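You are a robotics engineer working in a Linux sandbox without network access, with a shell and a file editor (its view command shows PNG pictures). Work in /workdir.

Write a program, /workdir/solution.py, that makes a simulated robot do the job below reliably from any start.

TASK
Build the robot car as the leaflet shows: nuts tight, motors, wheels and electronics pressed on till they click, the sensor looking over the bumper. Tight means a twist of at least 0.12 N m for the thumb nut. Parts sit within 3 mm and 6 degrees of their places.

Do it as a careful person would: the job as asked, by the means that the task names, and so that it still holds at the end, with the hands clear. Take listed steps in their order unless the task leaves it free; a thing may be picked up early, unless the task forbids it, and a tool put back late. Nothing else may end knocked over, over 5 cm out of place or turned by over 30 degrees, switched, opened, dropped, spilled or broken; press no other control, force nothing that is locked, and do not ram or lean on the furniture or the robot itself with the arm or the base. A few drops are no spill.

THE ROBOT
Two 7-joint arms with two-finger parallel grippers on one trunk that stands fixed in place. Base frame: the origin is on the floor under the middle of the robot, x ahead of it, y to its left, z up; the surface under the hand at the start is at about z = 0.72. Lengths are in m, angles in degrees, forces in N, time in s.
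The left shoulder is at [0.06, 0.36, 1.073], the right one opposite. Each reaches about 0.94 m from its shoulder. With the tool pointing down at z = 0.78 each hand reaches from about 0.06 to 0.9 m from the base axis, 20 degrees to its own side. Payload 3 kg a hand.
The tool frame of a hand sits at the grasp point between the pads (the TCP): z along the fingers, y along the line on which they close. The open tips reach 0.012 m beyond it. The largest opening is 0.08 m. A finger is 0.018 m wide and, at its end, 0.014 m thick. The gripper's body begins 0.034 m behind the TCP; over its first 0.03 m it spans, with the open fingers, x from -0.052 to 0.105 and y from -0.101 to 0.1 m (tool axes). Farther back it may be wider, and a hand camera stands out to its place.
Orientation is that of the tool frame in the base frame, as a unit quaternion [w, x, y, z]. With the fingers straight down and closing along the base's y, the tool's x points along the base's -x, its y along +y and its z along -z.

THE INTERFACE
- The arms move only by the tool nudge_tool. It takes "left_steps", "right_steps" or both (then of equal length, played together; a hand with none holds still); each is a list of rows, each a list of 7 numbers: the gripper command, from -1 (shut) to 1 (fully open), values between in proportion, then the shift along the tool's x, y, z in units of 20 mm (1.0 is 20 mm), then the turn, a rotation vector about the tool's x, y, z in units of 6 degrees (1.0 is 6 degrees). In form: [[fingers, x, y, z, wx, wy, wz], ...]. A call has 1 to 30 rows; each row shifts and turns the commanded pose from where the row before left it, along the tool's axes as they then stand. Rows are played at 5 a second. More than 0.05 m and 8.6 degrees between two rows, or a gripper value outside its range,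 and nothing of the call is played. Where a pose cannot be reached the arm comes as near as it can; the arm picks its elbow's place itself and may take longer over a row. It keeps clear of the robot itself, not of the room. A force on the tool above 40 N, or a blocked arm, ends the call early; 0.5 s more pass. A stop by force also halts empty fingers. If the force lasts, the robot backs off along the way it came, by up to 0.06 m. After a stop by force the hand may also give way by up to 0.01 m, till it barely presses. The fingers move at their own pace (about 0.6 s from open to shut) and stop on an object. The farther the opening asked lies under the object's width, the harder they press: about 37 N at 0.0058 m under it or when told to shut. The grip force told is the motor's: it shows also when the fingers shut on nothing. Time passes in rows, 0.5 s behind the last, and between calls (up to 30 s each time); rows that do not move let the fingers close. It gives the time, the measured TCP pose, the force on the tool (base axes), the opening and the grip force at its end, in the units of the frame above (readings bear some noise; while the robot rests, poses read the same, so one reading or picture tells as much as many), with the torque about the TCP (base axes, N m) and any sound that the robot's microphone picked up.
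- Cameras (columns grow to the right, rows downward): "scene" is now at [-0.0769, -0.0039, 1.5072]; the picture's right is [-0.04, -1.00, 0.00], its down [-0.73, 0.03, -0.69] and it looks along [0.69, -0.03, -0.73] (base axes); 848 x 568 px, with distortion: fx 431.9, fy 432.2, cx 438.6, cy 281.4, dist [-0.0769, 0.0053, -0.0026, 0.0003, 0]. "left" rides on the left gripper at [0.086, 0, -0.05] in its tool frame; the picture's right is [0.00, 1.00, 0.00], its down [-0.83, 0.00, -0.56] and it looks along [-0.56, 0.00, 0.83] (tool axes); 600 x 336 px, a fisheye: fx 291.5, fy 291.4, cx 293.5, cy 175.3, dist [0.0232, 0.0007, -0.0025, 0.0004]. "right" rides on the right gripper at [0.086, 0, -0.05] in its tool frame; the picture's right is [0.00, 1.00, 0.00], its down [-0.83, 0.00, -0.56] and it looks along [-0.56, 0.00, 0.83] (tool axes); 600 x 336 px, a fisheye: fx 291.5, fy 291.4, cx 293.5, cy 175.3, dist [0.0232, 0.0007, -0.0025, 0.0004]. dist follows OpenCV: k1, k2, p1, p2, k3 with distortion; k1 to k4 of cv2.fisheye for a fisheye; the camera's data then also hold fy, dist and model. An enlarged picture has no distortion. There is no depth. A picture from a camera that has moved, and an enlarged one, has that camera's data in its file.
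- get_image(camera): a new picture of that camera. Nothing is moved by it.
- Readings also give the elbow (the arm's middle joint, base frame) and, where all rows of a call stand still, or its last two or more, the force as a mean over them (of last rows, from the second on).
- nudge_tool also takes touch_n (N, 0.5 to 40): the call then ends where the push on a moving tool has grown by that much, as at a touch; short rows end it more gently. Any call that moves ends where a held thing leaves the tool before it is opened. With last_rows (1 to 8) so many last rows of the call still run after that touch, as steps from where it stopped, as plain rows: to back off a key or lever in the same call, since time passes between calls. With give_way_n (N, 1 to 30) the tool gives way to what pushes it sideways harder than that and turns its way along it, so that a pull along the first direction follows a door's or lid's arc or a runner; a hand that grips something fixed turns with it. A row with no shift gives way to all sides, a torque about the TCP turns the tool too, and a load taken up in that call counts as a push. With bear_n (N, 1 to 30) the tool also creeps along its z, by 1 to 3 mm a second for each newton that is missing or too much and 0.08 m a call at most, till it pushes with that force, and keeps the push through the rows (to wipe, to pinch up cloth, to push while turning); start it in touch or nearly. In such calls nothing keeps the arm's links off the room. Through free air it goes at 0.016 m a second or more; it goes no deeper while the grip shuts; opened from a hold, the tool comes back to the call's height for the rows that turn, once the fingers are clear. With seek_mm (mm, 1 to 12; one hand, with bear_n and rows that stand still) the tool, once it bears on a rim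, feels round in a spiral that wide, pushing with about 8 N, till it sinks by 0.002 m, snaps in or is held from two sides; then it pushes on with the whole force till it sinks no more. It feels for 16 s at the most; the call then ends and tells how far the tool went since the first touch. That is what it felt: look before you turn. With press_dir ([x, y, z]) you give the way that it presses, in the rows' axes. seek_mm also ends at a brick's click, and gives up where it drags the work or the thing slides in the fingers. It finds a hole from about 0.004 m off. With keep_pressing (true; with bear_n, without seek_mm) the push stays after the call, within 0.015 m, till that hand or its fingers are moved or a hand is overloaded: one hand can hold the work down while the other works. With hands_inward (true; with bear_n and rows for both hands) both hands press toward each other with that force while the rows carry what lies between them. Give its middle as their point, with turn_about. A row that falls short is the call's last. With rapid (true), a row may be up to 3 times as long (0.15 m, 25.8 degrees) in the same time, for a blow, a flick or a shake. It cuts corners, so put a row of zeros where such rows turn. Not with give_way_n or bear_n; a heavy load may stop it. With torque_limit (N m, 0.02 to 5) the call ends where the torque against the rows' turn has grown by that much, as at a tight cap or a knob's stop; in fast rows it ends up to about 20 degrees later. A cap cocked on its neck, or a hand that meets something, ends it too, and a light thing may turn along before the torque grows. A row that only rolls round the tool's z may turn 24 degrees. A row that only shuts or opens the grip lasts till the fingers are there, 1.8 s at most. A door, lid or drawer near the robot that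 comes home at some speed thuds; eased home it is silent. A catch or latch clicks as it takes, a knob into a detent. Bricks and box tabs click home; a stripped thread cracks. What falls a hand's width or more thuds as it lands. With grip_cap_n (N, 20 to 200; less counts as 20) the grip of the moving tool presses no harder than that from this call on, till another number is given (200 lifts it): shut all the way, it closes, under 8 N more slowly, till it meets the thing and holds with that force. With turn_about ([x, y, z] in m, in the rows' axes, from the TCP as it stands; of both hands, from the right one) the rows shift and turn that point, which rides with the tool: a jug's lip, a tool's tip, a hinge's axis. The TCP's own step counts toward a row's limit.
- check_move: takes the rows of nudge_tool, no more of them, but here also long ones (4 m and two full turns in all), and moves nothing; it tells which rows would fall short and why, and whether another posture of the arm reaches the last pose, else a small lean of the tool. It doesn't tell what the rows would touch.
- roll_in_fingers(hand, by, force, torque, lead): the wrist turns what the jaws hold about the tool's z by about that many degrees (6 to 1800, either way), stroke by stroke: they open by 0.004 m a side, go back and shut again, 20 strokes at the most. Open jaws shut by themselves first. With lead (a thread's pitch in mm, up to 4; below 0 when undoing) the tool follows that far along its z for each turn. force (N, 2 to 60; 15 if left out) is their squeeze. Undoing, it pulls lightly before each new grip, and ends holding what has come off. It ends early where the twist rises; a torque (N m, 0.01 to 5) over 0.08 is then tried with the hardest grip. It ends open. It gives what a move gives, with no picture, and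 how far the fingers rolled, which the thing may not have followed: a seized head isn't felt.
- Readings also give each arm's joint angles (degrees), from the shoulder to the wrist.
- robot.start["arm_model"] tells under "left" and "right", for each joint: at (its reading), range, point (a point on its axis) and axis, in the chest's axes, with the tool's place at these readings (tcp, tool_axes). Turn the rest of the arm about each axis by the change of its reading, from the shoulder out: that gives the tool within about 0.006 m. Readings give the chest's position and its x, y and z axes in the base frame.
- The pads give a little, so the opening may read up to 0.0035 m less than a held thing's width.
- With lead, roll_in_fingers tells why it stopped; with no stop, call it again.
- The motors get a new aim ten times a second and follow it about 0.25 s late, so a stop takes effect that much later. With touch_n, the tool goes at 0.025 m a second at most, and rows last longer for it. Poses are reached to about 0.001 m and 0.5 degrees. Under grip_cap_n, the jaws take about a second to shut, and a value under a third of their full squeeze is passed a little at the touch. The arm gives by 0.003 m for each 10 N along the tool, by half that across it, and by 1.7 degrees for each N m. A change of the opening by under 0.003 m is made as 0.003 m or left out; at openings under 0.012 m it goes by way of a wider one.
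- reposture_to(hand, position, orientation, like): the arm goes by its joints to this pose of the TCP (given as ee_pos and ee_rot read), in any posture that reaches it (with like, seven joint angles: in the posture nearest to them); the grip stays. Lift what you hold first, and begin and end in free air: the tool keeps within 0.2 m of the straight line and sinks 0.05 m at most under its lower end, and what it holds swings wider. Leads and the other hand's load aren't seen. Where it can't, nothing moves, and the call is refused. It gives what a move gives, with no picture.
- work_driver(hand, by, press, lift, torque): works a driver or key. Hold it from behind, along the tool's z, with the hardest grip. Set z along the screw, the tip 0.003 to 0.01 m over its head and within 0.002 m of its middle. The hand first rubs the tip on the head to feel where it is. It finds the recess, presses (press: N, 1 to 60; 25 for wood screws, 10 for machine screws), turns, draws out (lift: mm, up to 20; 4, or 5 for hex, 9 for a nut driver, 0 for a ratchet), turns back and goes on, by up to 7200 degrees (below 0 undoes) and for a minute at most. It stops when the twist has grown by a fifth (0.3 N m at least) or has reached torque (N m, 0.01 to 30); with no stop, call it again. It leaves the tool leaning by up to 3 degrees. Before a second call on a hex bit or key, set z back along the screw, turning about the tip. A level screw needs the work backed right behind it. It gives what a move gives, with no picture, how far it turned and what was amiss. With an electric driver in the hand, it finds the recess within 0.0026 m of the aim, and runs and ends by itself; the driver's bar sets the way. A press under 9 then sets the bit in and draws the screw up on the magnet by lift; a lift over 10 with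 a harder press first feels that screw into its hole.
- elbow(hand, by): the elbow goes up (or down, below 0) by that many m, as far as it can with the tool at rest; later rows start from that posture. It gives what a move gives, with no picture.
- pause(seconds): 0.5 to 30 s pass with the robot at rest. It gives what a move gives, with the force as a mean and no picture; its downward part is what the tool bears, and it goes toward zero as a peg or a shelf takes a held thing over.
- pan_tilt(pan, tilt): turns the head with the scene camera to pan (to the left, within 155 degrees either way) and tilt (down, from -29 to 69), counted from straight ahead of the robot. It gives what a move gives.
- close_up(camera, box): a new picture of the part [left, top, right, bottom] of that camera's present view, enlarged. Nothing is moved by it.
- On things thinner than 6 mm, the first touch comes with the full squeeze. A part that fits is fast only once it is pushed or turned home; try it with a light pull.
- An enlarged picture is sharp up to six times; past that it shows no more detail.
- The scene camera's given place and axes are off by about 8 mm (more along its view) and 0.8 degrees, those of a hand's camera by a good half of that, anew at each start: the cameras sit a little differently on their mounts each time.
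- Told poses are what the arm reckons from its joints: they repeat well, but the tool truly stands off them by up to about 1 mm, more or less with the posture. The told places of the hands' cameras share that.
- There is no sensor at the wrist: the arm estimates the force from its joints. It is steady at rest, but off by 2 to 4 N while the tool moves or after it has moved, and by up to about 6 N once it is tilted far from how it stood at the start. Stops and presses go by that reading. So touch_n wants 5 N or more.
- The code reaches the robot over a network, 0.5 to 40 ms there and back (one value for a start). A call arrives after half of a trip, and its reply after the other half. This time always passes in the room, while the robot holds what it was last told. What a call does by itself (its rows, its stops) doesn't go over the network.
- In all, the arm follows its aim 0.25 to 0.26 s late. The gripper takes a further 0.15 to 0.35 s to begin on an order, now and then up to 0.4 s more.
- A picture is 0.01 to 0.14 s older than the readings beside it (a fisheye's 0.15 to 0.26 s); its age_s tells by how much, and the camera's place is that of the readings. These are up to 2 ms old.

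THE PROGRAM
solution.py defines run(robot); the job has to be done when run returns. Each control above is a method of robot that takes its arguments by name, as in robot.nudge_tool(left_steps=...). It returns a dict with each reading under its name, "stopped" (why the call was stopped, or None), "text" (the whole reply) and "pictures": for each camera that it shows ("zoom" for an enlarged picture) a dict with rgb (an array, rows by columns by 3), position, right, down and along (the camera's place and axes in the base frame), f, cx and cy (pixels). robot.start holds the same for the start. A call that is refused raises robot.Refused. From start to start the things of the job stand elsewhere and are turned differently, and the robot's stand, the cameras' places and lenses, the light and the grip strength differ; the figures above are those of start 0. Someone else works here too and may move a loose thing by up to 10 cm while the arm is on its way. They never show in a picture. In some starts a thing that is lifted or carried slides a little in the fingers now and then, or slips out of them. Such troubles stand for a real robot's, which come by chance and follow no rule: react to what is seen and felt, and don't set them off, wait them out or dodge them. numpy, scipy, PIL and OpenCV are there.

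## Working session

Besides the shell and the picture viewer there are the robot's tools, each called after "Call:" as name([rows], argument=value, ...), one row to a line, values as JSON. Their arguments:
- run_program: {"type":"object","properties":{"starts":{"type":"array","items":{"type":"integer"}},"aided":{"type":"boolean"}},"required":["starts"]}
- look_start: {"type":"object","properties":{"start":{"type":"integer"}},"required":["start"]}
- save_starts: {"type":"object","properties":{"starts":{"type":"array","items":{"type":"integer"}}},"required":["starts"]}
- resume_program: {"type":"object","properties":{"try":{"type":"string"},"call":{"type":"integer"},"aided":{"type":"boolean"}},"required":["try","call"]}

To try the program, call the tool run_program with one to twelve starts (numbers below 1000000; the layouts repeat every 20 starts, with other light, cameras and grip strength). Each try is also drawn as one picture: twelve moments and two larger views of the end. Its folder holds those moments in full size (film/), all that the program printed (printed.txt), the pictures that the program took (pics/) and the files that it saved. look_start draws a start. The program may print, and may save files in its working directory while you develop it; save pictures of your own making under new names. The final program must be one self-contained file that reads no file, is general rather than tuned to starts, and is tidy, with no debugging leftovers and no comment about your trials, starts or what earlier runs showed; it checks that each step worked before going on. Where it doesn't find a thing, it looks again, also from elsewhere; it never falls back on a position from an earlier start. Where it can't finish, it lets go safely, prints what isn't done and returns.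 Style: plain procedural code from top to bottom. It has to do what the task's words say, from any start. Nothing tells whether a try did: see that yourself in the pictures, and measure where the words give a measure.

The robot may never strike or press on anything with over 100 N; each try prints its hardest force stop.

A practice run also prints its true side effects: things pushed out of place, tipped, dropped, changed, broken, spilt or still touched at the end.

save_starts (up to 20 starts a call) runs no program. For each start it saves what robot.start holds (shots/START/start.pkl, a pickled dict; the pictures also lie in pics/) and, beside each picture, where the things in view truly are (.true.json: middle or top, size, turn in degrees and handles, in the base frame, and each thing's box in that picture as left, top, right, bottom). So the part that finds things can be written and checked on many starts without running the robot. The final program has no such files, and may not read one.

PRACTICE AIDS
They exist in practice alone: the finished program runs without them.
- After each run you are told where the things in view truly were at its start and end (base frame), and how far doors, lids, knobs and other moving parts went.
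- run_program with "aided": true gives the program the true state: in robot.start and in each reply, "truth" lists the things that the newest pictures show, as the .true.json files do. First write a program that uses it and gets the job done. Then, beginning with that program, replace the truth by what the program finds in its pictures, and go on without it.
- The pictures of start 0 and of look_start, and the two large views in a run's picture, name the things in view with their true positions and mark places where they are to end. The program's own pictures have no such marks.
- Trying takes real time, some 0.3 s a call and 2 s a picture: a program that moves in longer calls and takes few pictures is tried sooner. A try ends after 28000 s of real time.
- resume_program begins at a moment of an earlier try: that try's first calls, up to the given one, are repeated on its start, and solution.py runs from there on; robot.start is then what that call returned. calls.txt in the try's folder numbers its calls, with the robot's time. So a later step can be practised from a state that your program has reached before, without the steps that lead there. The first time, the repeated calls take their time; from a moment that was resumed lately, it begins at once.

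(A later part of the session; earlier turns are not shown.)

```bash
cd /workdir; cat src/b_vision.py src/c_robot.py
```

```text
# ---------------------------------------------------------------- fitting shapes to pictures

def camera_pose(picture):
    axes = np.c_[picture["right"], picture["down"], picture["along"]]
    return frame(np.array(picture["position"]) * 1000, Rotation.from_matrix(axes).as_rotvec(degrees=True))


def view_of(picture, told, mount):
    """A picture made ready for fitting. 'told' is the camera's pose as the robot gives it, 'eye' the corrected one."""
    image = cv2.GaussianBlur(np.sqrt(picture["rgb"].astype(np.float32) / 255 + 0.01) * 255, (0, 0), 0.7)
    return dict(told=told, eye=told @ mount, f=picture["f"], rgb=picture["rgb"], image=image,
                centre=np.array([picture["cx"], picture["cy"]]), blockers=[])


def project(view, points):
    seen = apply(inv(view["eye"]), points)
    return view["centre"] + view["f"] * seen[..., :2] / np.maximum(seen[..., 2:], 1)


def ray_point(view, pixel, height):
    """Where the ray of that pixel meets the level plane at that height."""
    ray = view["eye"][:3, :3] @ np.r_[(pixel - view["centre"]) / view["f"], 1]
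    return view["eye"][:3, 3] + ray * (height - view["eye"][2, 3]) / ray[2]


def pixel_size(view, shape, pose):
    return max(apply(inv(view["eye"]) @ pose, shape["middle"])[2], 30) / view["f"]


def hidden(shape, eye, points, grow):
    rays = points - eye
    length = norm(rays, axis=1)
    result = np.zeros(len(points), bool)
    off_axis = norm(np.cross(rays, shape["middle"] - eye), axis=1) / length
    near = np.nonzero(off_axis < shape["radius"] + 2)[0]
    for planes in shape["solids"] if len(near) else ():
        slope = rays[near] @ planes[:, :3].T + 1e-9
        hit = -(planes[:, :3] @ eye + planes[:, 3] - grow) / slope
        enter, leave = np.where(slope < 0, hit, -np.inf).max(1), np.where(slope > 0, hit, np.inf).min(1)
        result[near] |= (enter < leave) & (enter * length[near] < length[near] - 0.25) & (leave > 0)
    return result


def visible_edges(view, shape, pose, gap=4.0):
    """Points on the edges that the view should show: where they are, their pixels and the edges' normals there."""
    eye = apply(inv(pose), view["eye"][:3, 3])
    first, second = (((eye - shape["a"]) * face).sum(1) > 0 for face in shape["faces"])
    shown = (first != second) | (first & second & shape["crease"])
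    a, b = shape["a"][shown], shape["b"][shown]
    span = project(view, apply(pose, b)) - project(view, apply(pose, a))
    lengths = np.clip(norm(span, axis=1), 1e-6, 2000)
    ends = np.r_[0, np.cumsum(lengths)]
    stops = np.arange(gap / 2, ends[-1], gap)
    edge = np.searchsorted(ends, stops) - 1
    local = a[edge] + (b - a)[edge] * ((stops - ends[edge]) / lengths[edge])[:, None]
    points = apply(pose, local)
    pixels = project(view, points)
    keep = ((pixels > 4) & (pixels < np.array(view["image"].shape[1::-1]) - 5)).all(1)
    raised = local + (shape["faces"][0] * (shape["faces"][0] == shape["faces"][1]).all(1)[:, None])[shown][edge]
    keep[keep] = ~hidden(shape, eye, raised[keep], -0.05)
    for other, where, grow in view["blockers"]:
        back = inv(where)
        keep[keep] = ~hidden(other, apply(back, view["eye"][:3, 3]), apply(back, points[keep]), grow)
    normals = span[edge[keep]][:, ::-1] * (-1, 1)
    return points[keep], pixels[keep], normals / (norm(normals, axis=1)[:, None] + 1e-9)


def nearest_edges(image, pixels, normals, reach):
    """For each point, how far along its normal the picture's best edge lies, and how strong that is."""
    steps = np.arange(-reach - 1.5, reach + 1.51, 0.5)
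    profile = 0
    for aside in (-1.5, 0, 1.5):
        at = (pixels + aside * normals[:, ::-1] * (1, -1))[:, None] + steps[None, :, None] * normals[:, None]
        profile += cv2.remap(image, at.astype(np.float32), None, cv2.INTER_LINEAR, borderMode=cv2.BORDER_REPLICATE) / 3
    slope, steps = norm(profile[:, 4:] - profile[:, :-4], axis=2), steps[3:-3]
    before, here, after = slope[:, :-2], slope[:, 1:-1], slope[:, 2:]
    merit = ((here >= before) & (here > after)) * here / (here + 15) * np.exp(-0.5 * (steps / reach) ** 2)
    best = np.arange(len(pixels)), merit.argmax(1)
    fine = 0.25 * (before - after)[best] / np.minimum((before - 2 * here + after)[best], -1e-6)
    found = merit[best] > 0
    return np.where(found, steps[best[1]] + fine, 0), np.where(found, here[best], 0)


def edge_equations(view, shape, pose, reach):
    """Weighted least-squares rows that tie a small step of the pose to the edges found within reach pixels."""
    points, pixels, normals = visible_edges(view, shape, pose)
    if len(points) < 8:
        return np.zeros((0, 6)), np.zeros(0)
    offsets, strength = nearest_edges(view["image"], pixels, normals, reach)
    seen = apply(inv(view["eye"]), points)
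    pull = np.c_[normals, -(normals * seen[:, :2]).sum(1) / seen[:, 2]] * (view["f"] / seen[:, 2:])
    pull = pull @ view["eye"][:3, :3].T
    noise = np.hypot(0.5, 0.15 / pixel_size(view, shape, pose)) * np.sqrt(max(len(points) / 60, 1))
    weight = np.clip(strength / 15, 0, 1) / np.sqrt(1 + (3 * offsets / reach) ** 2) / noise
    return np.c_[pull, np.radians(np.cross(points - pose[:3, 3], pull))] * weight[:, None], offsets * weight


def fit(views, shape, guess, spread, reach=2.5, start=None):
    """The pose that lays the shape's edges on those of the pictures. It keeps near the guess by spread (three shifts
    and three turns) and looks for edges up to reach mm away."""
    pose = guess if start is None else start
    stiffness = np.diag(1 / np.array(spread, float))
    for distance in np.geomspace(reach, min(reach, 0.5), 7):
        parts = [edge_equations(view, shape, pose, max(distance / pixel_size(view, shape, pose), 2)) for view in views]
        rows = np.vstack([p[0] for p in parts] + [stiffness])
        wanted = np.concatenate([p[1] for p in parts] + [stiffness @ step_between(pose, guess)])
        pose = stepped(pose, np.linalg.lstsq(rows, wanted, rcond=None)[0])
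    return pose


def edge_maps(image):
    """How clearly each pixel is an edge, from 0 to 1, for twelve directions of the edge's normal."""
    across, down = (cv2.Sobel(image, cv2.CV_32F, *order, scale=0.25) for order in ((1, 0), (0, 1)))
    xx, xy, yy = (cv2.GaussianBlur((a * b).sum(2), (0, 0), 0.8) for a, b in ((across, across), (across, down),
                                                                             (down, down)))
    noise = float(np.sqrt(np.median(xx + yy)))
    maps = []
    for angle in np.arange(12) * np.pi / 12:
        c, s = float(np.cos(angle)), float(np.sin(angle))
        along = np.maximum(c * c * xx + 2 * c * s * xy + s * s * yy, 0)
        clear = np.maximum(np.sqrt(along) - 2 * np.sqrt(np.maximum(xx + yy - along, 0)) - 0.5 * noise, 0)
        maps.append(clear / (clear + 2 * noise + 2))
    return np.array(maps)


def direction_bins(normals):
    return np.round(np.arctan2(normals[:, 1], normals[:, 0]) * 12 / np.pi).astype(int) % 12


def shrunk(view, scale):
    """The view at a lower resolution, with its edge maps."""
    scale = min(1.0, 2 ** (np.round(2 * np.log2(scale)) / 2))
    sizes = view.setdefault("sizes", {})
    if scale not in sizes:
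        image = cv2.resize(view["image"], None, fx=scale, fy=scale, interpolation=cv2.INTER_AREA)
        sizes[scale] = dict(image=image, maps=edge_maps(image))
    return dict(view, f=view["f"] * scale, centre=(view["centre"] + 0.5) * scale - 0.5, **sizes[scale])


def edge_matches(view, shape, pose):
    """How clearly the picture shows each bit of the shape's edges at that pose, from 0 to 1."""
    small = shrunk(view, pixel_size(view, shape, pose) / 0.3)
    _, pixels, normals = visible_edges(small, shape, pose, 2.0)
    column, row = np.round(pixels).astype(int).T
    return small["maps"][direction_bins(normals), row, column]


def agreement(view, shape, pose):
    matches = edge_matches(view, shape, pose)
    return matches.sum() / max(len(matches), 30)


def search(view, shape, guesses, reach, keep=1):
    """Slides each guessed pose over the picture by up to reach mm; the best few, moved level to where they match."""
    small = shrunk(view, pixel_size(view, shape, guesses[0]) / max(shape["radius"] / 50, 0.5))
    limit = int(reach / pixel_size(small, shape, guesses[0])) + 1
    maps = np.pad(small["maps"], ((0, 0), (limit, limit), (limit, limit)))
    windows = np.lib.stride_tricks.sliding_window_view(maps, (2 * limit + 1,) * 2, (1, 2))
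    found = []
    for pose in guesses:
        _, pixels, normals = visible_edges(small, shape, pose)
        column, row = np.round(pixels).astype(int).T
        votes = cv2.GaussianBlur(windows[direction_bins(normals), row, column].sum(0), (0, 0), 0.7)
        shift = np.array(np.unravel_index(votes.argmax(), votes.shape))[::-1] - limit
        middle = apply(pose, shape["middle"])
        moved = ray_point(small, project(small, middle) + shift, middle[2]) - middle
        found.append((votes.max() / (len(pixels) + 10), frame(moved) @ pose))
    return [pose for _, pose in sorted(found, key=lambda f: -f[0])[:keep]]


def locate(view, shape, guesses, spread, reach, keep=1):
    """The best match near the guesses, as (agreement, pose)."""
    poses = [fit([view], shape, pose, spread) for pose in search(view, shape, guesses, reach, keep)]
    return max(((agreement(view, shape, pose), pose) for pose in poses), key=lambda f: f[0])


def best_fit(views, shape, guess, spread, starts):
    """Of the fits from those starts, the one that agrees best with all views, as (agreement, pose)."""
    found = []
    for pose in starts:
        for reach in (2.5, 1):
            pose = fit(views, shape, placed(guess, np.r_[pose[:2, 3], guess[2, 3]]), spread, reach, pose)
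        found.append((np.mean([agreement(view, shape, pose) for view in views]), pose))
    return max(found, key=lambda f: f[0])


def fit_mount(sightings, car, car_spread, mount_spread):
    """The chassis' pose and the camera's error on its mount that explain where each view shows the chassis."""
    sure = [np.linalg.qr(edge_equations(view, SHAPES["chassis"], seen, 2)[0], "r") for view, seen in sightings]

    def misfit(x):
        pose, mount = stepped(car, x[:6]), frame(x[6:9], x[9:])
        return np.concatenate([weight @ step_between(seen, view["eye"] @ inv(view["told"] @ mount) @ pose)
                               for weight, (view, seen) in zip(sure, sightings)] + [x / np.r_[car_spread, mount_spread]])

    x = least_squares(misfit, least_squares(misfit, np.zeros(12)).x, loss="soft_l1", f_scale=3).x
    return stepped(car, x[:6]), frame(x[6:9], x[9:])


# ---------------------------------------------------------------- moving and taking pictures

def remember(reply):
    """Keeps a reply's readings."""
    for hand in HANDS:
        if hand + "_ee_pos" in reply:
            w, x, y, z = reply[hand + "_ee_rot"]
            turn = Rotation.from_quat([x, y, z, w]).as_rotvec(degrees=True)
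            now["tool"][hand] = frame(np.array(reply[hand + "_ee_pos"]) * 1000, turn)
            now["width"][hand] = reply[hand + "_width"] * 1000
    now["heard"] += str(reply.get("heard", ""))
    return reply


def call(control, **arguments):
    return remember(getattr(now["robot"], control)(**arguments))


def stretch(hand, pose):
    """The distance from the shoulder to the wrist for this pose of the tool."""
    arm = apply(pose, (0, 0, -207)) - now["shoulder"][hand]
    along = arm @ pose[:3, 2]
    return np.hypot(np.sqrt(arm @ arm - along ** 2) - 88, along)


def twist(hand, pose):
    """How far the last joint stands from the middle of its range, and the tool's heading counted without wrapping."""
    arm = apply(pose, (0, 0, -207)) - now["shoulder"][hand]
    middle = np.degrees(np.arctan2(arm[1], arm[0])) - 45 * SIDE[hand]
    heading = np.degrees(np.arctan2(-pose[0, 1] - pose[1, 0], pose[1, 1] - pose[0, 0]))
    off = (heading - middle + 180) % 360 - 180
    return off, middle + off


def reachable(hand, pose):
    return 230 < stretch(hand, pose) < 712 and abs(twist(hand, pose)[0]) < 155


def row(opening, step=np.zeros(6)):
    return [float(v) for v in (opening / 40 - 1, *(step[:3] / 20), *(step[3:] / 6))]


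def roll(opening, angle):
    return row(opening, np.r_[np.zeros(5), angle])


def held_by(hand):
    return next((thing for thing in now["things"] if thing["on"] == hand), None)


def line(hand, start, goal, pace):
    """Poses along a straight line, with the wrist turning the way that keeps it off its stop."""
    ends = []
    for pose in (start, goal):
        heading = twist(hand, pose)[1]
        ends.append(np.r_[pose[:3, 3], turn_of(pose @ inv(about("z", heading) @ DOWN)), heading])
    span = ends[1] - ends[0]
    count = int(max(norm(span[:3]) / pace, (norm(span[3:6]) + abs(span[6])) / 8)) + 1
    return [frame(at[:3], at[3:6]) @ about("z", at[6]) @ DOWN for at in np.linspace(*ends, count + 1)[1:]]


def backed(tool, distance):
    """The tool drawn up along its pads."""
    way = UP - tool[:3, 1] * tool[2, 1]
    return frame(way / norm(way) * distance) @ tool


def within_reach(hand, pose):
    """The pose, shifted level if it is too near or too far for the arm."""
    while not 250 < stretch(hand, pose) < 700:
        inward = (now["shoulder"][hand] - pose[:3, 3]) * (0.02, 0.02, 0)
        pose = frame(inward * np.sign(stretch(hand, pose) - 500)) @ pose
    return pose


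def play(hand, rows, **options):
    for first in range(0, len(rows), 30):
        reply = call("nudge_tool", **{hand + "_steps": rows[first:first + 30]}, **options)
        thing = held_by(hand)
        if thing is not None and now["width"][hand] < thing["width"] - 4:
            thing.update(on=None, pose=pose_of(thing))
            raise Trouble(f"the {thing['kind']} slipped out of the fingers")
        if reply["stopped"]:
            break
    return reply


def move(hand, *goals, pace=45, rest=2, **options):
    """Goes through the poses in turn and rests for so many rows."""
    poses = [now["tool"][hand]]
    for goal in goals:
        poses += line(hand, poses[-1], goal, pace)
    steps = [step_between(np.eye(4), inv(a) @ b) for a, b in zip(poses, poses[1:])] + [np.zeros(6)] * rest
    return play(hand, [row(now["opening"][hand], step) for step in steps], **options)


def settle(hand, goal):
    """Goes to the pose as exactly as the arm can."""
    for _ in range(4):
        miss = np.abs(step_between(now["tool"][hand], goal))
        if miss[:3].max() < 0.55 and miss[3:].max() < 0.35:
            break
        move(hand, goal)
    return norm(step_between(now["tool"][hand], goal)[:3]) < 2


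def press(hand, way, force, **options):
    direction = [float(v) for v in now["tool"][hand][:3, :3].T @ way]
    return play(hand, [row(now["opening"][hand])] * 8, bear_n=force, press_dir=direction, **options)


def withdraw(hand):
    move(hand, backed(now["tool"][hand], 42), pace=10)


def set_opening(hand, opening):
    now["opening"][hand] = min(opening, 80)
    play(hand, [row(now["opening"][hand])] * 3)


def go(hand, *goals, pace=45):
    """A move through free air."""
    reply = move(hand, *goals, pace=pace)
    if reply["stopped"] or norm(now["tool"][hand][:3, 3] - goals[-1][:3, 3]) > 12:
        raise Trouble(f"the {hand} hand did not get through: {reply['stopped'] or 'out of reach'}")


def aloft(tool):
    """The tool's pose, raised till the whole hand is over everything on the mat."""
    return lifted(tool, max(now["car"][2, 3] + CLEARANCE - apply(tool, hand_points(80))[:, 2].min(), 0))


def cross(hand, goal):
    """Up over everything on the mat, across, and down to the pose."""
    start = now["tool"][hand]
    far = norm(goal[:2, 3] - start[:2, 3]) > 15 or norm(step_between(start, goal)[3:]) > 10
    go(hand, *([aloft(start), aloft(goal), goal] if far else [goal]))


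def park(hand):
    """To the hand's own side, out of the head camera's view."""
    spot = placed(DOWN, now["shoulder"][hand] + (340, 130 * SIDE[hand], -40))
    if norm(now["tool"][hand][:3, 3] - spot[:3, 3]) > 20:
        cross(hand, spot)


def travel(hand, goal):
    for other in HANDS:
        if other != hand:
            park(other)
    cross(hand, goal)


def fingers(tool, width):
    return [(SHAPES["finger"], tool @ about("z", angle) @ frame((0, width / 2, 0))) for angle in (0, 180)]


def hand_shapes(tool, width):
    return fingers(tool, width) + [(SHAPES["palm"], tool)]


def hand_points(width):
    return np.vstack([apply(pose, shape["points"]) for shape, pose in hand_shapes(np.eye(4), width)])


def snap(camera, points, margin=8):
    """An enlarged picture of those points."""
    wide = now["wide"][camera]
    eye = camera_pose(wide) if camera == "scene" else now["tool"][camera] @ now["lens"][camera]
    seen = apply(inv(eye @ now["mount"][camera]), points)
    aside = norm(seen[:, :2], axis=1) + 1e-9
    angle = np.minimum(np.arctan2(aside, seen[:, 2]), 1.2)
    radius = angle if wide.get("model") == "fisheye" else np.tan(angle) * (1 + wide["dist"][0] * angle ** 2)
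    pixels = (wide["cx"], wide["cy"]) + wide["f"] * seen[:, :2] * (radius / aside)[:, None]
    size, spare = np.array(wide["rgb"].shape[1::-1]), margin * wide["f"] / norm(seen, axis=1).min()
    low, high = np.clip(pixels.min(0) - spare, 0, size), np.clip(pixels.max(0) + spare, 0, size)
    half = np.maximum((high - low) / 2, 45)
    centre = np.clip((low + high) / 2, half, size - half)
    reply = call("close_up", camera=camera, box=[int(v) for v in (*(centre - half), *(centre + half))])
    picture = reply["pictures"]["zoom"]
    return view_of(picture, placed(camera_pose(picture), eye[:3, 3]), now["mount"][camera])


def look(camera, points, apart=(), margin=8):
    """A picture of those points, with the fingers and the other things noted as what may hide them."""
    view = snap(camera, points, margin)
    view["blockers"] = [(SHAPES[thing["kind"]], pose_of(thing), 0.4) for thing in now["things"]
                        if not any(thing is other for other in apart)]
    if camera in HANDS:
        view["blockers"] += [(*finger, 0.8) for finger in fingers(now["tool"][camera], now["width"][camera])]
    return view


def pose_of(thing):
    """A thing's 'pose' counts from the hand or the thing that it is 'on', or else from the base."""
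    on = thing["on"]
    return thing["pose"] if on is None else (now["tool"][on] if on in HANDS else pose_of(on)) @ thing["pose"]
```

```bash
cd /workdir; cat src/d_find.py
```

```text
# ---------------------------------------------------------------- finding the car and the parts

# Ranges of hue, saturation and value once the picture is balanced so that the mat has MAT_COLOUR.
MAT_COLOUR = np.array([85, 125, 170], np.float32)
COLOURS = {
    "orange": ((4, 28), (0.6, 1), (110, 999)), "yellow": ((52, 105), (0.22, 1), (80, 999)),
    "brass": ((33, 52), (0.5, 1), (80, 215)), "black": ((0, 360), (0, 1), (0, 84)),
    "blue": ((212, 238), (0.62, 1), (50, 999)), "white": ((0, 360), (0, 0.25), (110, 999)),
    "green": ((125, 185), (0.22, 1), (20, 130)), "purple": ((250, 325), (0.15, 1), (15, 110)),
    "red": ((0, 12), (0.55, 1), (100, 999)), "mat": ((195, 222), (0.3, 0.62), (60, 999)),
    "plate": ((6, 28), (0.4, 1), (60, 999)), "wood": ((28, 50), (0.2, 0.5), (90, 999)),
}


def colour_mask(view, colour):
    if "hsv" not in view:
        balanced = cv2.GaussianBlur(view["rgb"].astype(np.float32), (0, 0), 1) * MAT_COLOUR / mat_colour(view)
        view["hsv"] = cv2.cvtColor(balanced, cv2.COLOR_RGB2HSV)
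    return cv2.inRange(view["hsv"], *np.array(COLOURS[colour], float).T.copy()) > 0


def mat_colour(view):
    rgb = view["rgb"].astype(np.float32)
    bluish = (rgb[..., 2] > 1.2 * rgb[..., 0] + 5) & (rgb[..., 1] > 60)
    return np.median(rgb[bluish], axis=0) if bluish.mean() > 0.01 else MAT_COLOUR


def silhouette(view, shape, pose):
    mask = np.zeros(view["image"].shape[:2], np.uint8)
    pixels = project(view, apply(pose, np.vstack(shape["corners"]))).round().astype(np.int32)
    for piece in np.split(pixels, np.cumsum([len(corners) for corners in shape["corners"][:-1]], dtype=int)):
        cv2.fillConvexPoly(mask, cv2.convexHull(piece), 1)
    return mask > 0


def colour_spots(mask, size, count):
    """The pixels round which the mask is densest for a thing of that radius in pixels, best first."""
    scale = min(1.0, 5 / size)
    small = cv2.resize(mask.astype(np.float32), None, fx=scale, fy=scale, interpolation=cv2.INTER_AREA)
    dense = cv2.GaussianBlur(small, (0, 0), 0.45 * size * scale) - cv2.GaussianBlur(small, (0, 0), 1.1 * size * scale)
    rows, columns = np.nonzero((dense > 0.015) & (dense == cv2.dilate(dense, np.ones((5, 5)))))
    order = np.argsort(-dense[rows, columns])[:count]
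    return (np.c_[columns, rows][order] + 0.5) / scale - 0.5


def headings(kind):
    """Turns about the upright, close enough together for the search."""
    return [about("z", angle) for angle in np.arange(0, PARTS[kind]["period"], 6)]


def sight_chassis(view, guess, reach):
    """The chassis near the guess in a picture whose camera may be well off its told place, as (agreement, pose)."""
    shape, spread = SHAPES["chassis"], (20, 20, 20, 1, 1, 3)
    for depth, turns in ((6, (-3, 0, 3)), (2, (0,))):
        flat = levelled(guess, guess[2, 3])
        guesses = [stepped(flat, (0, 0, k * depth, 0, 0, turn)) for k in range(-4, 5) for turn in turns]
        guess = fit([view], shape, locate(view, shape, guesses, spread, reach, 3)[1], spread)
    return agreement(view, shape, guess), guess


def find_chassis():
    """The chassis as the head camera sees it; the head looks about if it has to."""
    pan, tilt = now["head"]
    for aside in (0, 35, -35):
        if aside:
            call("pan_tilt", pan=pan + aside, tilt=tilt)
        wide = now["wide"]["scene"] = call("get_image", camera="scene")["pictures"]["scene"]
        whole = view_of(wide, camera_pose(wide), np.eye(4))
        for spot in colour_spots(colour_mask(whole, "orange"), 30, 3):
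            middle = frame(ray_point(whole, spot, now["car"][2, 3]))
            view = snap("scene", apply(middle, box(-110, 110, -110, 110, 0, 1)), 25)
            rough = search(view, SHAPES["chassis"], [middle @ turn for turn in headings("chassis")], 50)[0]
            match, pose = max((sight_chassis(view, rough @ about("z", end), 35) for end in (0, 180)), key=lambda f: f[0])
            if match > 0.4:
                return view, pose
    raise Trouble("the chassis was not found")


def calibrate_hand(hand):
    """Looks at the chassis from several sides to learn how the camera sits. Returns the chassis' pose."""
    shape, side, car, sightings = SHAPES["chassis"], SIDE[hand], now["car"], []
    ahead = placed(np.eye(4), car[:3, 3])
    for x, y, z, yaw in ((-70, 20, 170, 0), (-70, 120, 150, 0), (20, 70, 150, -80), (-10, 40, 160, -140),
                         (-70, -30, 160, 40), (-70, -90, 150, 0), (-120, 10, 115, 0)):
        travel(hand, within_reach(hand, ahead @ frame((x, y * side, z), (0, 0, yaw * side)) @ DOWN))
        view = look(hand, apply(car, shape["points"]), margin=15 if sightings else 45)
        match, seen = sight_chassis(view, car, 30 if sightings else 50)
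        if match > 0.4:
            car = car if sightings else levelled(seen, seen[2, 3])
            sightings.append((view, seen))
    if len(sightings) < 5:
        raise Trouble(f"the {hand} camera did not see the chassis well enough")
    car, now["mount"][hand] = fit_mount(sightings, car, (20, 20, 20, 0.1, 0.1, 5), (8, 8, 8, 0.6, 0.6, 0.6))
    rise = feel_plate(hand, car) - car[2, 3]
    now["mount"][hand] = inv(now["lens"][hand]) @ frame((0, 0, -rise)) @ now["lens"][hand] @ now["mount"][hand]
    return lifted(car, rise)


def feel_plate(hand, car):
    """The height of the chassis' plate by a light touch. Upright views leave it open how high the camera sits."""
    over = placed(DOWN, apply(car, (8, 0, 12)))
    now["opening"][hand] = 20
    travel(hand, lifted(over, 25))
    if not move(hand, lifted(over, -25), pace=2, touch_n=6)["stopped"]:
        raise Trouble(f"the {hand} hand did not feel the chassis")
    press(hand, -UP, 4)
    height = now["tool"][hand][2, 3] - 12
    withdraw(hand)
    return height


def calibrate():
    """Brings the three cameras and both arms to agree on where the chassis is."""
    for hand in HANDS:
        park(hand)
    view, seen = find_chassis()
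    now["car"] = seen
    cars = {}
    for hand in HANDS:
        cars[hand] = now["car"] = calibrate_hand(hand)
    mean = stepped(cars["left"], step_between(cars["left"], cars["right"]) / 2)
    now["car"] = levelled(mean, mean[2, 3])
    now["mount"]["scene"] = fit_mount([(view, seen)], now["car"], [0.01] * 6, (10, 10, 20, 1, 1, 1))[1]
    now["things"].append(dict(kind="chassis", pose=now["car"], on=None, fast=True))


def mat_height():
    return now["car"][2, 3] - PLATE_OVER_MAT


def floor_at(points, margin=0):
    """The height of the mat, or of the table beside it, under those points."""
    x, y, _ = apply(inv(now["car"]), points).T
    beside = np.max([MAT[0] - x, x - MAT[1], MAT[2] - y, y - MAT[3]], axis=0) > margin
    return mat_height() - MAT_OVER_TABLE * beside


def overview():
    """Two pictures of the mat's halves from the head."""
    for hand in HANDS:
        park(hand)
    return [snap("scene", apply(now["car"], box(-230, 130, -30 * side, 350 * side, -30, 20)), 0) for side in (1, -1)]


def faced(kind, pose):
    """Of the poses in which the part looks the same, the one that is turned most like the car. A wheel stands with
    its hub toward the car."""
    period = PARTS[kind]["period"]
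    local = inv(now["car"]) @ pose
    heading = turn_of(local)[2] + 180 * (kind == "wheel" and local[1, 3] < 0)
    return pose @ about("z", -period * np.round(heading / period))


def unexplained(view, kind, margin):
    """The pixels of the part's colour that belong to no known thing and lie within margin of the mat, and the places
    where they are densest."""
    shape, part = SHAPES[kind], PARTS[kind]
    height = part["stands"] + shape["middle"][2]
    free = np.zeros(view["rgb"].shape[:2], np.uint8)
    region = level(outline(MAT[0] - margin, MAT[1] + 10, MAT[2] - margin, MAT[3] + margin), height - PLATE_OVER_MAT)
    cv2.fillConvexPoly(free, project(view, apply(now["car"], region)).astype(np.int32), 1)
    view["blockers"] = [(SHAPES[thing["kind"]], pose_of(thing), 0.4) for thing in now["things"]]
    for other, pose, _ in view["blockers"]:
        free[silhouette(view, other, pose)] = 0
    mask = colour_mask(view, part["colour"]) & (cv2.erode(free, np.ones((5, 5))) > 0)
    spots = colour_spots(mask, shape["radius"] / pixel_size(view, SHAPES["chassis"], now["car"]), 6)
    return mask, [ray_point(view, spot, floor_at(ray_point(view, spot, mat_height() + height)) + height)
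                  for spot in spots]


def find_standing(views, kind, margin):
    """The best sighting of an upright part of that kind that is not a known thing, or None."""
    shape, part, found = SHAPES[kind], PARTS[kind], [(0, None)]
    for view in views:
        mask, middles = unexplained(view, kind, margin)
        for middle in middles:
            guesses = [frame(middle) @ turn @ frame(-shape["middle"]) for turn in headings(kind)]
            match, pose = locate(view, shape, guesses, (5, 5, 0.3, 0.1, 0.1, 4), 5 + shape["radius"] / 3, 4)
            inside = silhouette(view, shape, pose)
            share = mask[inside].sum() / max(inside.sum(), 1)
            banded = "band" not in part or colour_mask(view, part["band"])[inside].sum() > 0.05 * inside.sum()
            if match > 0.25 and share > part["share"] and banded:
                found.append((match, faced(kind, pose)))
    return max(found, key=lambda f: f[0])[1]


def loose(kind=None):
    """The known parts that are not on the car, of one kind or of all."""
    return [thing for thing in now["things"] if not thing["fast"] and kind in (None, thing["kind"])]


def missing(kind):
    return COUNT.get(kind, 1) - sum(thing["kind"] == kind for thing in now["things"])


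def note(kind, pose):
    if pose is not None:
        now["things"].append(dict(kind=kind, pose=pose, on=None, fast=False))
    return pose is not None


def forget(things):
    now["things"] = [thing for thing in now["things"] if not any(thing is other for other in things)]


def among(thing, others):
    return any(norm((pose_of(thing) - pose_of(other))[:3, 3]) < 12 for other in others)


def find_parts():
    """Finds anew, from the head, the parts that are not on the car, and gives the pictures. A part that the head does
    not make out is taken to be where it was."""
    views, before = overview(), loose()
    forget(before)
    for margin, kind in itertools.product((10, 120), list(PARTS)[1:]):
        while missing(kind) and note(kind, find_standing(views, kind, margin)):
            pass
    for thing in before:
        if missing(thing["kind"]) and not among(thing, loose(thing["kind"])):
            now["things"].append(thing)
    if not now["holders"]:
        now["holders"] = [(SHAPES[PARTS[thing["kind"]]["holder"]], thing["pose"]) for thing in loose()
                          if "holder" in PARTS[thing["kind"]]]
    return views


# ---------------------------------------------------------------- finding a part that has fallen

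def look_round(point, reach):
    """Pictures from three sides of all within reach of the point."""
    x, y, _ = apply(inv(now["car"]), point)
    spot = apply(now["car"], (min(x, MAT[1] - 20), y, max(80 + reach / 2, CLEARANCE + 12)))
    hand = min(HANDS, key=lambda hand: stretch(hand, placed(DOWN, spot)))
    off, heading = twist(hand, placed(DOWN, spot))
    top = mat_height() + skyline(None)[tuple(cells(point))] + 30
    now["opening"][hand], views = 80, []
    for turn in (-100, 0, 100):
        travel(hand, within_reach(hand, frame(spot, UP * (heading - off + turn)) @ DOWN @ frame((10, 0, 0))))
        views.append(look(hand, rod(*point[:2], [(mat_height(), reach), (top, reach)]), margin=0))
    return views


def all_turns(kind):
    """Orientations about 15 degrees apart that cover all ways in which the part can lie."""
    k = np.arange(180) + 0.5
    leans = [about("z", 137.508 * i) @ about("y", np.degrees(np.arccos(1 - i / 90))) for i in k]
    if kind == "wheel":
        return [lean @ about("x", 90) for lean in leans]
    return [lean @ about("z", spin) for lean in leans for spin in range(0, PARTS[kind]["period"], 15)]


def likeness(view, kind, point):
    """The view as a coarse map of how likely each pixel shows that part, from -1 to 1."""
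    colour = PARTS[kind]["colour"]
    likely = np.where(colour_mask(view, colour), 1, 0.4)
    for thing in now["things"][1:]:
        alike = PARTS[thing["kind"]]["colour"] == colour
        likely[silhouette(view, SHAPES[thing["kind"]], pose_of(thing)) & (alike | (likely < 1))] = -0.3
    for backdrop in ("mat", "plate", "wood"):
        likely[colour_mask(view, backdrop)] = -1
    scale = 20 * pixel_size(view, SHAPES[kind], frame(point)) / SHAPES[kind]["radius"]
    image = cv2.resize(likely.astype(np.float32), None, fx=scale, fy=scale, interpolation=cv2.INTER_AREA)
    return dict(view, image=image, f=view["f"] * scale, centre=(view["centre"] + 0.5) * scale - 0.5)


def likely_places(maps, shape, point, reach, count):
    """The places round the point where all maps show a blob of the shape's size."""
    span = np.arange(-reach, reach + 1, 3)
    grid = np.array(list(itertools.product(span, span, range(-15, 120, 3)))) + np.r_[point[:2], mat_height()]
    score = 0
    for view in maps:
        dense = cv2.GaussianBlur(np.pad(np.maximum(view["image"], 0), 1), (0, 0), 8, borderType=cv2.BORDER_CONSTANT)
        column, row = np.clip(project(view, grid) + 1.5, 0, np.array(dense.shape[::-1]) - 1).astype(int).T
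        score = score + np.sqrt(dense[row, column])
    for _ in range(count):
        yield grid[score.argmax()]
        score[norm(grid - grid[score.argmax()], axis=1) < shape["radius"]] = 0


def match_silhouettes(maps, shape, turns, middle):
    """Each of those orientations at the place near the middle where it covers the likeliest pixels, best first."""
    shifts = np.array(list(itertools.product(range(-10, 11), repeat=3))) * shape["radius"] / 16
    windows = []
    for view in maps:
        centre = project(view, middle)
        patch = cv2.warpAffine(view["image"], np.c_[np.eye(2), 45 - centre], (91, 91))
        template = dict(view, image=np.zeros((51, 51)), centre=view["centre"] + 25 - centre)
        column, row = np.clip(project(view, middle + shifts) - centre + 20.5, 0, 40).astype(int).T
        windows.append((patch, template, row * 41 + column))
    found = []
    for turn in turns:
        pose = frame(middle) @ turn @ frame(-shape["middle"])
        score = sum(cv2.matchTemplate(patch, silhouette(template, shape, pose).astype(np.float32), cv2.TM_CCORR).take(at)
                    for patch, template, at in windows)
        found.append((score.max(), frame(shifts[score.argmax()]) @ pose))
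    return [pose for _, pose in sorted(found, key=lambda f: -f[0])]


def find_lying(views, kind, point, reach):
    """The pose of a part near the point, however it lies, or None."""
    shape, best = SHAPES[kind], (0, 0, None)
    maps = [likeness(view, kind, point) for view in views]
    for middle in likely_places(maps, shape, point, reach, 3):
        for pose in match_silhouettes(maps, shape, all_turns(kind), middle)[:30]:
            for distance in (shape["radius"] / 7, 1.5):
                pose = fit(views, shape, pose, (20,) * 6, distance)
            matches = np.concatenate([edge_matches(view, shape, pose) for view in views])
            found = (matches - 0.25).sum(), matches.sum() / max(len(matches), 150), pose
            best = max(best, found, key=lambda f: f[0])
        if best[1] > 0.55:
            break
    return at_rest(kind, upright(kind, best[2])) if best[1] > 0.45 else None


def upright(kind, pose):
    """Of the poses in which a round or reversible part looks the same, the most upright."""
    if kind in ("spacer", "bumper") and lean_of(pose) > 90:
        pose = pose @ frame(2 * SHAPES[kind]["middle"], (180, 0, 0))
    x, y, z = pose[2, :3]
    if kind == "wheel":
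        return pose @ about("y", np.degrees(np.arctan2(x, z)))
    return pose @ about("z", np.degrees(np.arctan2(y, x)) * (PARTS[kind]["period"] == 1))


def at_rest(kind, pose):
    """The pose made level and set on the floor, if it is nearly so."""
    pose = levelled(pose, pose[2, 3]) if lean_of(pose) < 3 else pose
    points = apply(pose, SHAPES[kind]["points"])
    over = (points[:, 2] - floor_at(points)).min()
    return lifted(pose, -over) if over < 2.5 else pose


def inspect(kind, point):
    """Looks from close by for a part of that kind, other than the known ones, round the point. Its pose, or None."""
    point, reach = np.r_[point[:2], mat_height() + 20], 50 + SHAPES[kind]["radius"] / 2
    return find_lying(look_round(point, reach), kind, point, reach)


def find_again(kind, lost):
    """Finds the parts anew, and with care the one of that kind that gave trouble: where the head makes out such a part,
    where it was last, where its colour shows, and round about."""
    last = [] if lost is None else [apply(pose_of(lost), SHAPES[kind]["middle"])]
    forget([lost])
    others = loose(kind)
    views = find_parts()
    sighted = [thing for thing in loose(kind) if not among(thing, others)]
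    forget(sighted)
    leads = [thing["pose"][:3, 3] for thing in sighted] + last
    leads += [middle for view in views for middle in unexplained(view, kind, 120)[1][:2]]
    leads += [point + way for point in last for way in level(circle(0, 0, 95)[::4], 0)]
    while leads and missing(kind):
        note(kind, inspect(kind, leads[0]))
        leads = [lead for lead in leads if norm((lead - leads[0])[:2]) > 30]
    now["things"] += sighted[:missing(kind)]
    if not loose(kind):
        raise Defeat(f"the {kind} was not found")
```

```bash
cd /workdir; cat src/e_plan.py src/f_handle.py
```

```text
# ---------------------------------------------------------------- choosing a grip

def gap(shape, pose, other, where):
    """Roughly how far apart two shapes are, up to 8 mm; below 0 where they overlap."""
    least = 8.0
    if norm(apply(pose, shape["middle"]) - apply(where, other["middle"])) < shape["radius"] + other["radius"] + least:
        for first, second, relative in ((shape, other, inv(where) @ pose), (other, shape, inv(pose) @ where)):
            points = apply(relative, first["points"])
            for planes, corners in zip(second["solids"], second["corners"]):
                near = points[((points > corners.min(0) - least) & (points < corners.max(0) + least)).all(1)]
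                least = (near @ planes[:, :3].T + planes[:, 3]).max(1).min(initial=least)
    return least


def obstacles(thing):
    """All but that thing, as (shape, pose)."""
    return [(SHAPES[other["kind"]], pose_of(other)) for other in now["things"] if other is not thing] + now["holders"]


def has_room(thing, pose, grip, opening):
    """Whether the open hand, at that grip on the thing in that pose, is clear of the floor, the leaflet behind the mat
    and all things."""
    points = apply(pose @ grip, hand_points(opening))
    x, _, z = apply(inv(now["car"]), points).T
    leaflet = LEAFLET_FOOT + LEAFLET_SLOPE * (z + PLATE_OVER_MAT + MAT_OVER_TABLE)
    pairs = itertools.product(hand_shapes(pose @ grip, opening), obstacles(thing) + [(SHAPES[thing["kind"]], pose)])
    return (min((points[:, 2] - floor_at(points, 3)).min(), (leaflet - x).min()) > 0.8
            and all(gap(*part, *other) > 0.8 for part, other in pairs))


def grip_pose(grip, tilt, roll=0, bite=4):
    """The tool's pose in the part's axes. The part lies rolled about the line on which the fingers close, the tool is
    tilted about that line, and its lowest corner reaches under it by the bite."""
    x, tip, facing, _ = grip
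    height = 12 * np.cos(np.radians(tilt)) + 8.75 * abs(np.sin(np.radians(tilt))) - bite
    return frame((x, 0, tip + 4), UP * facing) @ about("y", roll) @ frame(UP * height) @ DOWN @ about("y", tilt)


def strain(hand, tool, swing=0):
    """How awkward that pose is for the arm, if the tool also has to roll so far either way."""
    if not all(reachable(hand, tool @ about("z", angle)) for angle in {-swing, 0, swing}):
        return np.inf
    across_body = (now["shoulder"][hand][1] - tool[1, 3]) * SIDE[hand]
    return 0.25 * max(stretch(hand, tool) - 660, 0) + 0.03 * abs(twist(hand, tool)[0]) + 0.01 * across_body


def plan(thing, start, goal, lean=30):
    """The hand, its grip in the part's axes, the width there and the goal (turned at will for a round part) that are
    easiest to reach and leave room for the fingers at both ends; None if there are none."""
    part, screwing, options, rooms = PARTS[thing["kind"]], thing["kind"] == "nut", [], {}
    tilts = () if lean_of(start) > 8 else (0,) if screwing else range(-lean, lean + 1, 5)
    for hand, tilt in itertools.product(HANDS, tilts):
        poses = {grip: grip_pose(grip, tilt) for grip in part["grips"]}
        taking = {grip: strain(hand, start @ pose) for grip, pose in poses.items()}
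        putting = {grip: strain(hand, goal @ pose, SWING * screwing) for grip, pose in poses.items()
                   if not (screwing and grip[2] % 180)}
        options += [(taking[here] + putting[there] + abs(tilt) + abs(here[0]) + 3 * here[1], hand, tilt, here, there)
                    for here in taking for there in putting if here == there or part["period"] == 1]
    for _, hand, tilt, here, there in sorted(option for option in options if option[0] < np.inf):
        for key, where, spare in (((0, here, tilt), start, 10), ((1, there, tilt), goal, 5)):
            if key not in rooms:
                rooms[key] = has_room(thing, where, grip_pose(*key[1:]), here[3] + spare)
        if rooms[0, here, tilt] and rooms[1, there, tilt]:
            return hand, grip_pose(here, tilt), here[3], goal @ about("z", there[2] - here[2])
    return None


def pinches(kind):
    """All grips on a part that may have fallen, each with the axes that it is given in. The last two close along the
    part's upright."""
    shape, spins = SHAPES[kind], range(0, 360, 15) if kind == "wheel" else (0,)
    endwise = [(frame(shape["middle"] * UP, (90, 0, 0)), grip) for grip in across(2 * shape["middle"][2], -4)]
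    usual = [(about("y", spin), grip) for spin in spins for grip in PARTS[kind]["grips"]]
    return usual + endwise * (kind in ("nut", "spacer", "red motor", "blue motor"))


def releases(kind, facing, grip, width):
    """Ways to let go of a part on the mat, turned about the line on which the fingers close, as (cost, the part's lean
    and height). It is best left about upright, else about flat on a side, and with the least fall."""
    hand = apply(grip, hand_points(width + 10))
    for side, off in itertools.product(range(0, 360, 90), range(-20, 21, 10)):
        lean = placed(about("y", side + off) @ inv(facing), 0)
        tilt = 180 - lean_of(lean @ grip)
        if tilt < 56:
            low = apply(lean, SHAPES[kind]["points"])[:, 2].min()
            fall = max(low + 1.5 - apply(lean, hand)[:, 2].min(), 0)
            yield 1.5 * lean_of(upright(kind, lean)) + 0.5 * abs(off) + 3 * fall + 0.3 * tilt, lifted(lean, fall - low)


def rightings(thing, start):
    """Ways to take the part from that pose and leave it as near upright as can be, the best first: the hand, its grip
    in the part's axes, the width there, and the part's lean and height when it is let go."""
    kind, options = thing["kind"], []
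    lowest = apply(start, SHAPES[kind]["points"])[:, 2].min()
    for axes, grip in pinches(kind):
        facing = axes @ about("z", grip[2])
        x, y, z = (start @ facing)[2, :3]
        bite = min(apply(start @ axes, (grip[0], 0, grip[1] + 4))[2] - lowest - 1.5, 4)
        for tilt in range(-55, 56, 5) if abs(y) < 0.6 and bite > 1.4 else ():
            pose = axes @ grip_pose(grip, tilt, np.degrees(np.arctan2(x, z)), bite)
            cost, end = min(releases(kind, facing, pose, grip[3]), key=lambda release: release[0])
            cost += 0.3 * abs(tilt) + 50 * abs(y) + grip[1]
            options += [(cost + strain(hand, start @ pose), hand, pose, grip[3], end) for hand in HANDS]
    for cost, hand, grip, width, end in sorted(options, key=lambda option: option[0]):
        if cost < np.inf and has_room(thing, start, grip, width + 10):
            yield hand, grip, width, end


def free_spots(hand, thing, grip, width, end):
    """Poses on the mat, with that lean and height, in which the hand can leave the part; the roomiest, nearest and
    easiest first."""
    heights, options = skyline(thing), []
    crowding = cv2.GaussianBlur(heights, (0, 0), 15)
    for point, heading in itertools.product(mat_grid(25), range(0, 360, 30)):
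        spot = frame(point, UP * heading) @ end
        if not heights[tuple(cells(apply(spot, SHAPES[thing["kind"]]["points"][::3])).T)].any():
            far = norm(point - pose_of(thing)[:3, 3])
            options.append((2 * crowding[tuple(cells(point))] + far / 30 + strain(hand, spot @ grip), spot))
    for cost, spot in sorted(options, key=lambda option: option[0])[:200]:
        if cost < np.inf and has_room(thing, spot, grip, width + 10):
            yield spot


def plan_relay(thing, goal):
    """A hand, a grip, its width and a pose on the mat that bring the part a step nearer to where it can be mounted."""
    kind, lean = thing["kind"], lean_of(thing["pose"])

    def better(pose):
        return lean_of(upright(kind, pose)) < max(lean - 55, 25)

    for hand, grip, width, end in itertools.islice(rightings(thing, thing["pose"]), 10):
        for spot in itertools.islice(free_spots(hand, thing, grip, width, end), 30):
            if (plan(thing, spot, goal, 15) if lean <= 8 else
                    better(spot) or better(next(rightings(thing, spot), [spot])[-1])):
                return hand, grip, width, spot
    raise Trouble(f"no hand can bring the {kind} to its place")


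# ---------------------------------------------------------------- choosing a way

def mat_grid(step):
    """Points on the mat, well inside its edges."""
    xs, ys = (np.arange(low + 40, high - 39, step) for low, high in (MAT[:2], MAT[2:]))
    return apply(now["car"], level(list(itertools.product(xs, ys)), -PLATE_OVER_MAT))


def cells(points):
    """The rows and columns of those points in a map of 3 mm cells round the chassis."""
    return np.clip((points[..., :2] - now["car"][:2, 3]) / 3 + 160.5, 0, 319).astype(np.int32)


def skyline(thing):
    """A map of how far all but that thing stands over the mat, with 12 mm to spare all round. Only the free mat is 0."""
    def patch(points):
        return cv2.fillConvexPoly(np.zeros((320, 320), np.float32), cv2.convexHull(cells(points)[:, ::-1].copy()), 1)

    heights = 1 - patch(apply(now["car"], level(outline(*MAT), 0)))
    for shape, pose in obstacles(thing):
        for corners in shape["corners"]:
            points = apply(pose, corners)
            heights = np.maximum(heights, patch(points) * np.float32(points[:, 2].max() - mat_height()))
    return cv2.dilate(heights, cv2.getStructuringElement(cv2.MORPH_ELLIPSE, (9, 9)))


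def carry(hand, thing, goal):
    """Brings a held part to that pose. The way is low and over as few things as can be, so that a fall does little
    harm."""
    heights, start, end = skyline(thing), now["tool"][hand], goal @ inv(thing["pose"])
    part = apply(thing["pose"], SHAPES[thing["kind"]]["points"])
    body = np.r_[part, hand_points(thing["width"])]
    rim = apply(placed(end, 0), part[::len(part) // 40 + 1])

    def cost(via):
        legs = [np.linspace(pose[:3, 3], via, int(norm((via - pose[:3, 3])[:2]) / 5) + 1) for pose in (start, end)]
        under = heights[tuple(cells(np.vstack(legs)[:, None] + rim).T)].max(0)
        return (1 + 4 * (under > 0) + under / 20).sum()

    def height_for(tool):
        points = apply(tool, body)
        rise = max((heights[tuple(cells(points).T)] + 8 - points[:, 2]).max(),
                   OVER_LOOSE_PARTS - points[:len(part), 2].min())
        return tool[2, 3] + mat_height() + rise

    vias = (placed(end, np.r_[point[:2], end[2, 3]]) for point in sorted([end[:3, 3], *mat_grid(15)], key=cost))
    via = next((via for via in vias if strain(hand, via) <= strain(hand, end) + 10), end)
    poses = [start] + line(hand, start, via, 12) + line(hand, via, end, 12)
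    levels = np.maximum.accumulate([max(height_for(pose), start[2, 3]) for pose in poses + [end]])[1:]
    go(hand, *[placed(pose, np.r_[pose[:2, 3], z]) for pose, z in zip(poses, levels)], end, pace=15)


# ---------------------------------------------------------------- measuring with a hand's camera

def measure(hand, thing, grip, within=200):
    """Looks at the thing from two places over the tool's pose 'grip' (in the thing's axes) and gives its pose. Only
    what lies within that distance of the tool is pictured."""
    shape, pose = SHAPES[thing["kind"]], pose_of(thing)
    spread = (5, 5, 1.5, 0.3, 0.3, 0.01 if PARTS[thing["kind"]]["period"] == 1 else 4)
    focus = shape["points"][norm(shape["points"][:, :2] - grip[:2, 3], axis=1) < within]
    places = [aloft(pose @ grip @ frame((x, y, -100))) for x, y in ((-45, 0), (0, 60), (0, -60), (0, 0))]
    travel(hand, next((place for place in places if reachable(hand, place)), aloft(pose @ grip)))
    first = look(hand, apply(pose, focus), [thing], 15)
    starts = search(first, shape, [stepped(pose, (0, 0, 0, 0, 0, a)) for a in (-4, 0, 4)], 12, 2) + [pose]
    match, seen = best_fit([first], shape, pose, spread, starts)
    if match > 0.25:
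        cross(hand, backed(seen @ grip, 42))
        views = [first, look(hand, apply(seen, focus), [thing])]
        match, seen = best_fit(views, shape, pose, spread, search(views[1], shape, [seen], 5) + [seen, pose])
        if match > 0.3 and min(agreement(view, shape, seen) for view in views) > 0.18:
            return seen
    raise Trouble(f"the {thing['kind']} is not where it was")


def measure_held(hand, thing):
    """Corrects where the thing sits in the fingers. True if it was seen there."""
    shape, pose = SHAPES[thing["kind"]], pose_of(thing)
    view = look(hand, apply(pose, shape["points"]), [thing])
    view["eye"] = inv(now["tool"][hand]) @ view["eye"]
    view["blockers"] = [(*finger, 0.8) for finger in fingers(np.eye(4), now["width"][hand])]
    held = fit([view], shape, thing["pose"], (0.5, 0.5, 0.3, 0.5, 1, 0.5), 1.5)
    guesses = [stepped(thing["pose"], (0, 0, z, 0, lean, 0)) for z in range(-3, 10, 2) for lean in range(-12, 13, 3)]
    match, slid = locate(view, shape, guesses, (2, 0.5, 2, 0.5, 3, 0.5), 6, 4)
    doubt = 0.04 + 0.01 * norm(step_between(held, slid)[:3])
    best = slid if match > agreement(view, shape, held) + doubt else held
    if agreement(view, shape, best) < 0.2:
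        return False
    thing["pose"] = best
    return True


# ---------------------------------------------------------------- taking a part and putting it on

def take(hand, thing, grip, width):
    """Closes the fingers on the part."""
    now["opening"][hand] = min(width + 10, 80)
    thing["pose"] = measure(hand, thing, grip)
    goal = thing["pose"] @ grip
    if move(hand, goal, pace=10, touch_n=9)["stopped"] or not settle(hand, goal):
        raise Trouble(f"the fingers met something beside the {thing['kind']}")
    set_opening(hand, 0)
    off = step_between(inv(grip), inv(now["tool"][hand]) @ thing["pose"])
    thing.update(on=hand, pose=stepped(inv(grip), off * (1, 0, 1, 0, 1, 0)), width=now["width"][hand])
    if abs(thing["width"] - width + 1) > 3 or not measure_held(hand, thing):
        let_go(hand, thing)
        raise Trouble(f"the fingers did not close well on the {thing['kind']}")


def let_go(hand, thing):
    thing.update(on=None, pose=pose_of(thing))
    set_opening(hand, thing["width"] + 6)


def put_down(hand, thing, spot):
    carry(hand, thing, lifted(spot, 12))
    measure_held(hand, thing)
    move(hand, spot @ inv(thing["pose"]), pace=2, touch_n=6)
    let_go(hand, thing)
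    thing["pose"] = spot
    withdraw(hand)


def enter(hand, thing, seat, way):
    """Leads the part into its place with a light push. True if it went in, and did not stop on the rim."""
    part = PARTS[thing["kind"]]
    move(hand, frame(way * (part["lead"] + 5)) @ now["tool"][hand], pace=2, touch_n=8)
    for options in ({}, dict(seek_mm=4)):
        press(hand, way, 8 if options else 5, **options)
        short = (seat - pose_of(thing))[:3, 3] @ way
        if "snap" in now["heard"] or short < part["rests"] + min((part["lead"] - part["rests"]) / 2, 2.5):
            return True
    return False


def click_home(hand, way):
    """Presses harder and harder till the click is heard, then eases off."""
    for force in (16, 20, 23, 26, 30, 30):
        if "snap" not in now["heard"]:
            press(hand, way, force)
    press(hand, way, 5)
    return "snap" in now["heard"]


def insert(hand, thing, seat):
    part = PARTS[thing["kind"]]
    way = -seat[:3, 1 if thing["kind"] == "wheel" else 2]
    ready = frame(-way * (part["lead"] + 3)) @ seat
    carry(hand, thing, lifted(ready, 12))
    for _ in range(3):
        if not measure_held(hand, thing):
            raise Trouble(f"the {thing['kind']} has shifted in the fingers")
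        move(hand, ready @ inv(thing["pose"]), pace=6)
        settle(hand, ready @ inv(thing["pose"]))
        now["heard"] = ""
        if enter(hand, thing, seat, way) and (not part.get("clicks") or click_home(hand, way)):
            return
        move(hand, ready @ inv(thing["pose"]), lifted(ready, 12) @ inv(thing["pose"]), pace=3)
    raise Trouble(f"the {thing['kind']} did not go home")


def holds_twist(hand, start, opening):
    """Turns the nut slowly with the hardest grip. True if that ends at the twist that counts as tight."""
    settle(hand, start)
    play(hand, [roll(opening, 5)] * 2 + [row(0)])
    stopped = play(hand, [roll(0, 4)] * 10, torque_limit=TIGHT)["stopped"]
    set_opening(hand, opening)
    return "torque" in str(stopped)


def screw_down(hand, nut, seat, grip):
    """Starts the nut that the hand holds on its stud, runs it down stroke by stroke and tightens it."""
    light, free = nut["width"] - 3, nut["width"] + 6
    stroke = [row(light)] + [roll(light, SWING / 1.5)] * 3 + [row(free)] + [roll(free, -SWING / 1.5)] * 3
    for _ in range(3):
        move(hand, seat @ about("z", -SWING) @ inv(seat) @ now["tool"][hand], rest=0, bear_n=5)
        let_go(hand, nut)
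        for height in np.arange(PARTS["nut"]["rests"], -3, -3 * 2 * SWING / 360 * PITCH):
            start = lifted(seat, max(height, 0) + 0.5) @ about("z", SWING) @ grip
            if height < 0 and holds_twist(hand, start, free) and holds_twist(hand, start, free):
                return
            settle(hand, start)
            play(hand, stroke * 3)
        settle(hand, lifted(seat, 3) @ grip)
        set_opening(hand, 0)
        if now["width"][hand] < light:
            raise Trouble("the nut has come off its stud")
    set_opening(hand, free)
    raise Defeat("a nut does not get tight")


def relay(thing, goal):
    """Moves a part that cannot be mounted as it lies to a better place on the mat, and stands it up if it can."""
    fallen = lean_of(thing["pose"]) > 8
    hand, grip, width, spot = plan_relay(thing, goal)
    take(hand, thing, grip, width)
    put_down(hand, thing, spot)
    if fallen:
        forget([thing])
        pose = inspect(thing["kind"], apply(spot, SHAPES[thing["kind"]]["middle"]))
        if pose is None:
            raise Trouble(f"the {thing['kind']} did not stay where it was put")
        thing["pose"] = pose
        now["things"].append(thing)


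def mount(thing, host, seat):
    """Takes the part, puts it on its seat on the host and looks whether it is there."""
    kind, goal = thing["kind"], pose_of(host) @ seat
    for _ in range(5):
        route = plan(thing, thing["pose"], goal)
        if route:
            break
        relay(thing, goal)
    else:
        raise Trouble(f"the {kind} does not stand up")
    hand, grip, width, goal = route
    seat = inv(pose_of(host)) @ goal
    seen = measure(hand, host, seat @ grip, 70)
    if host["on"] is None:
        host["pose"] = levelled(seen, host["pose"][2, 3])
    take(hand, thing, grip, width)
    insert(hand, thing, seen @ seat)
    if kind == "nut":
        screw_down(hand, thing, seen @ seat, grip)
    else:
        let_go(hand, thing)
    thing.update(on=host, pose=seat, fast=kind == "nut" or "clicks" in PARTS[kind])
    withdraw(hand)
    miss = step_between(seen @ seat, measure(hand, thing, grip))
    if norm(miss[:2]) > 2.5 or abs(miss[2]) > 3.5 or norm(miss[3:]) > 5:
        raise Trouble(f"the {kind} looks to be {norm(miss[:3]):.1f} mm and {norm(miss[3:]):.1f} degrees off its seat")
    thing["fast"] = True
```

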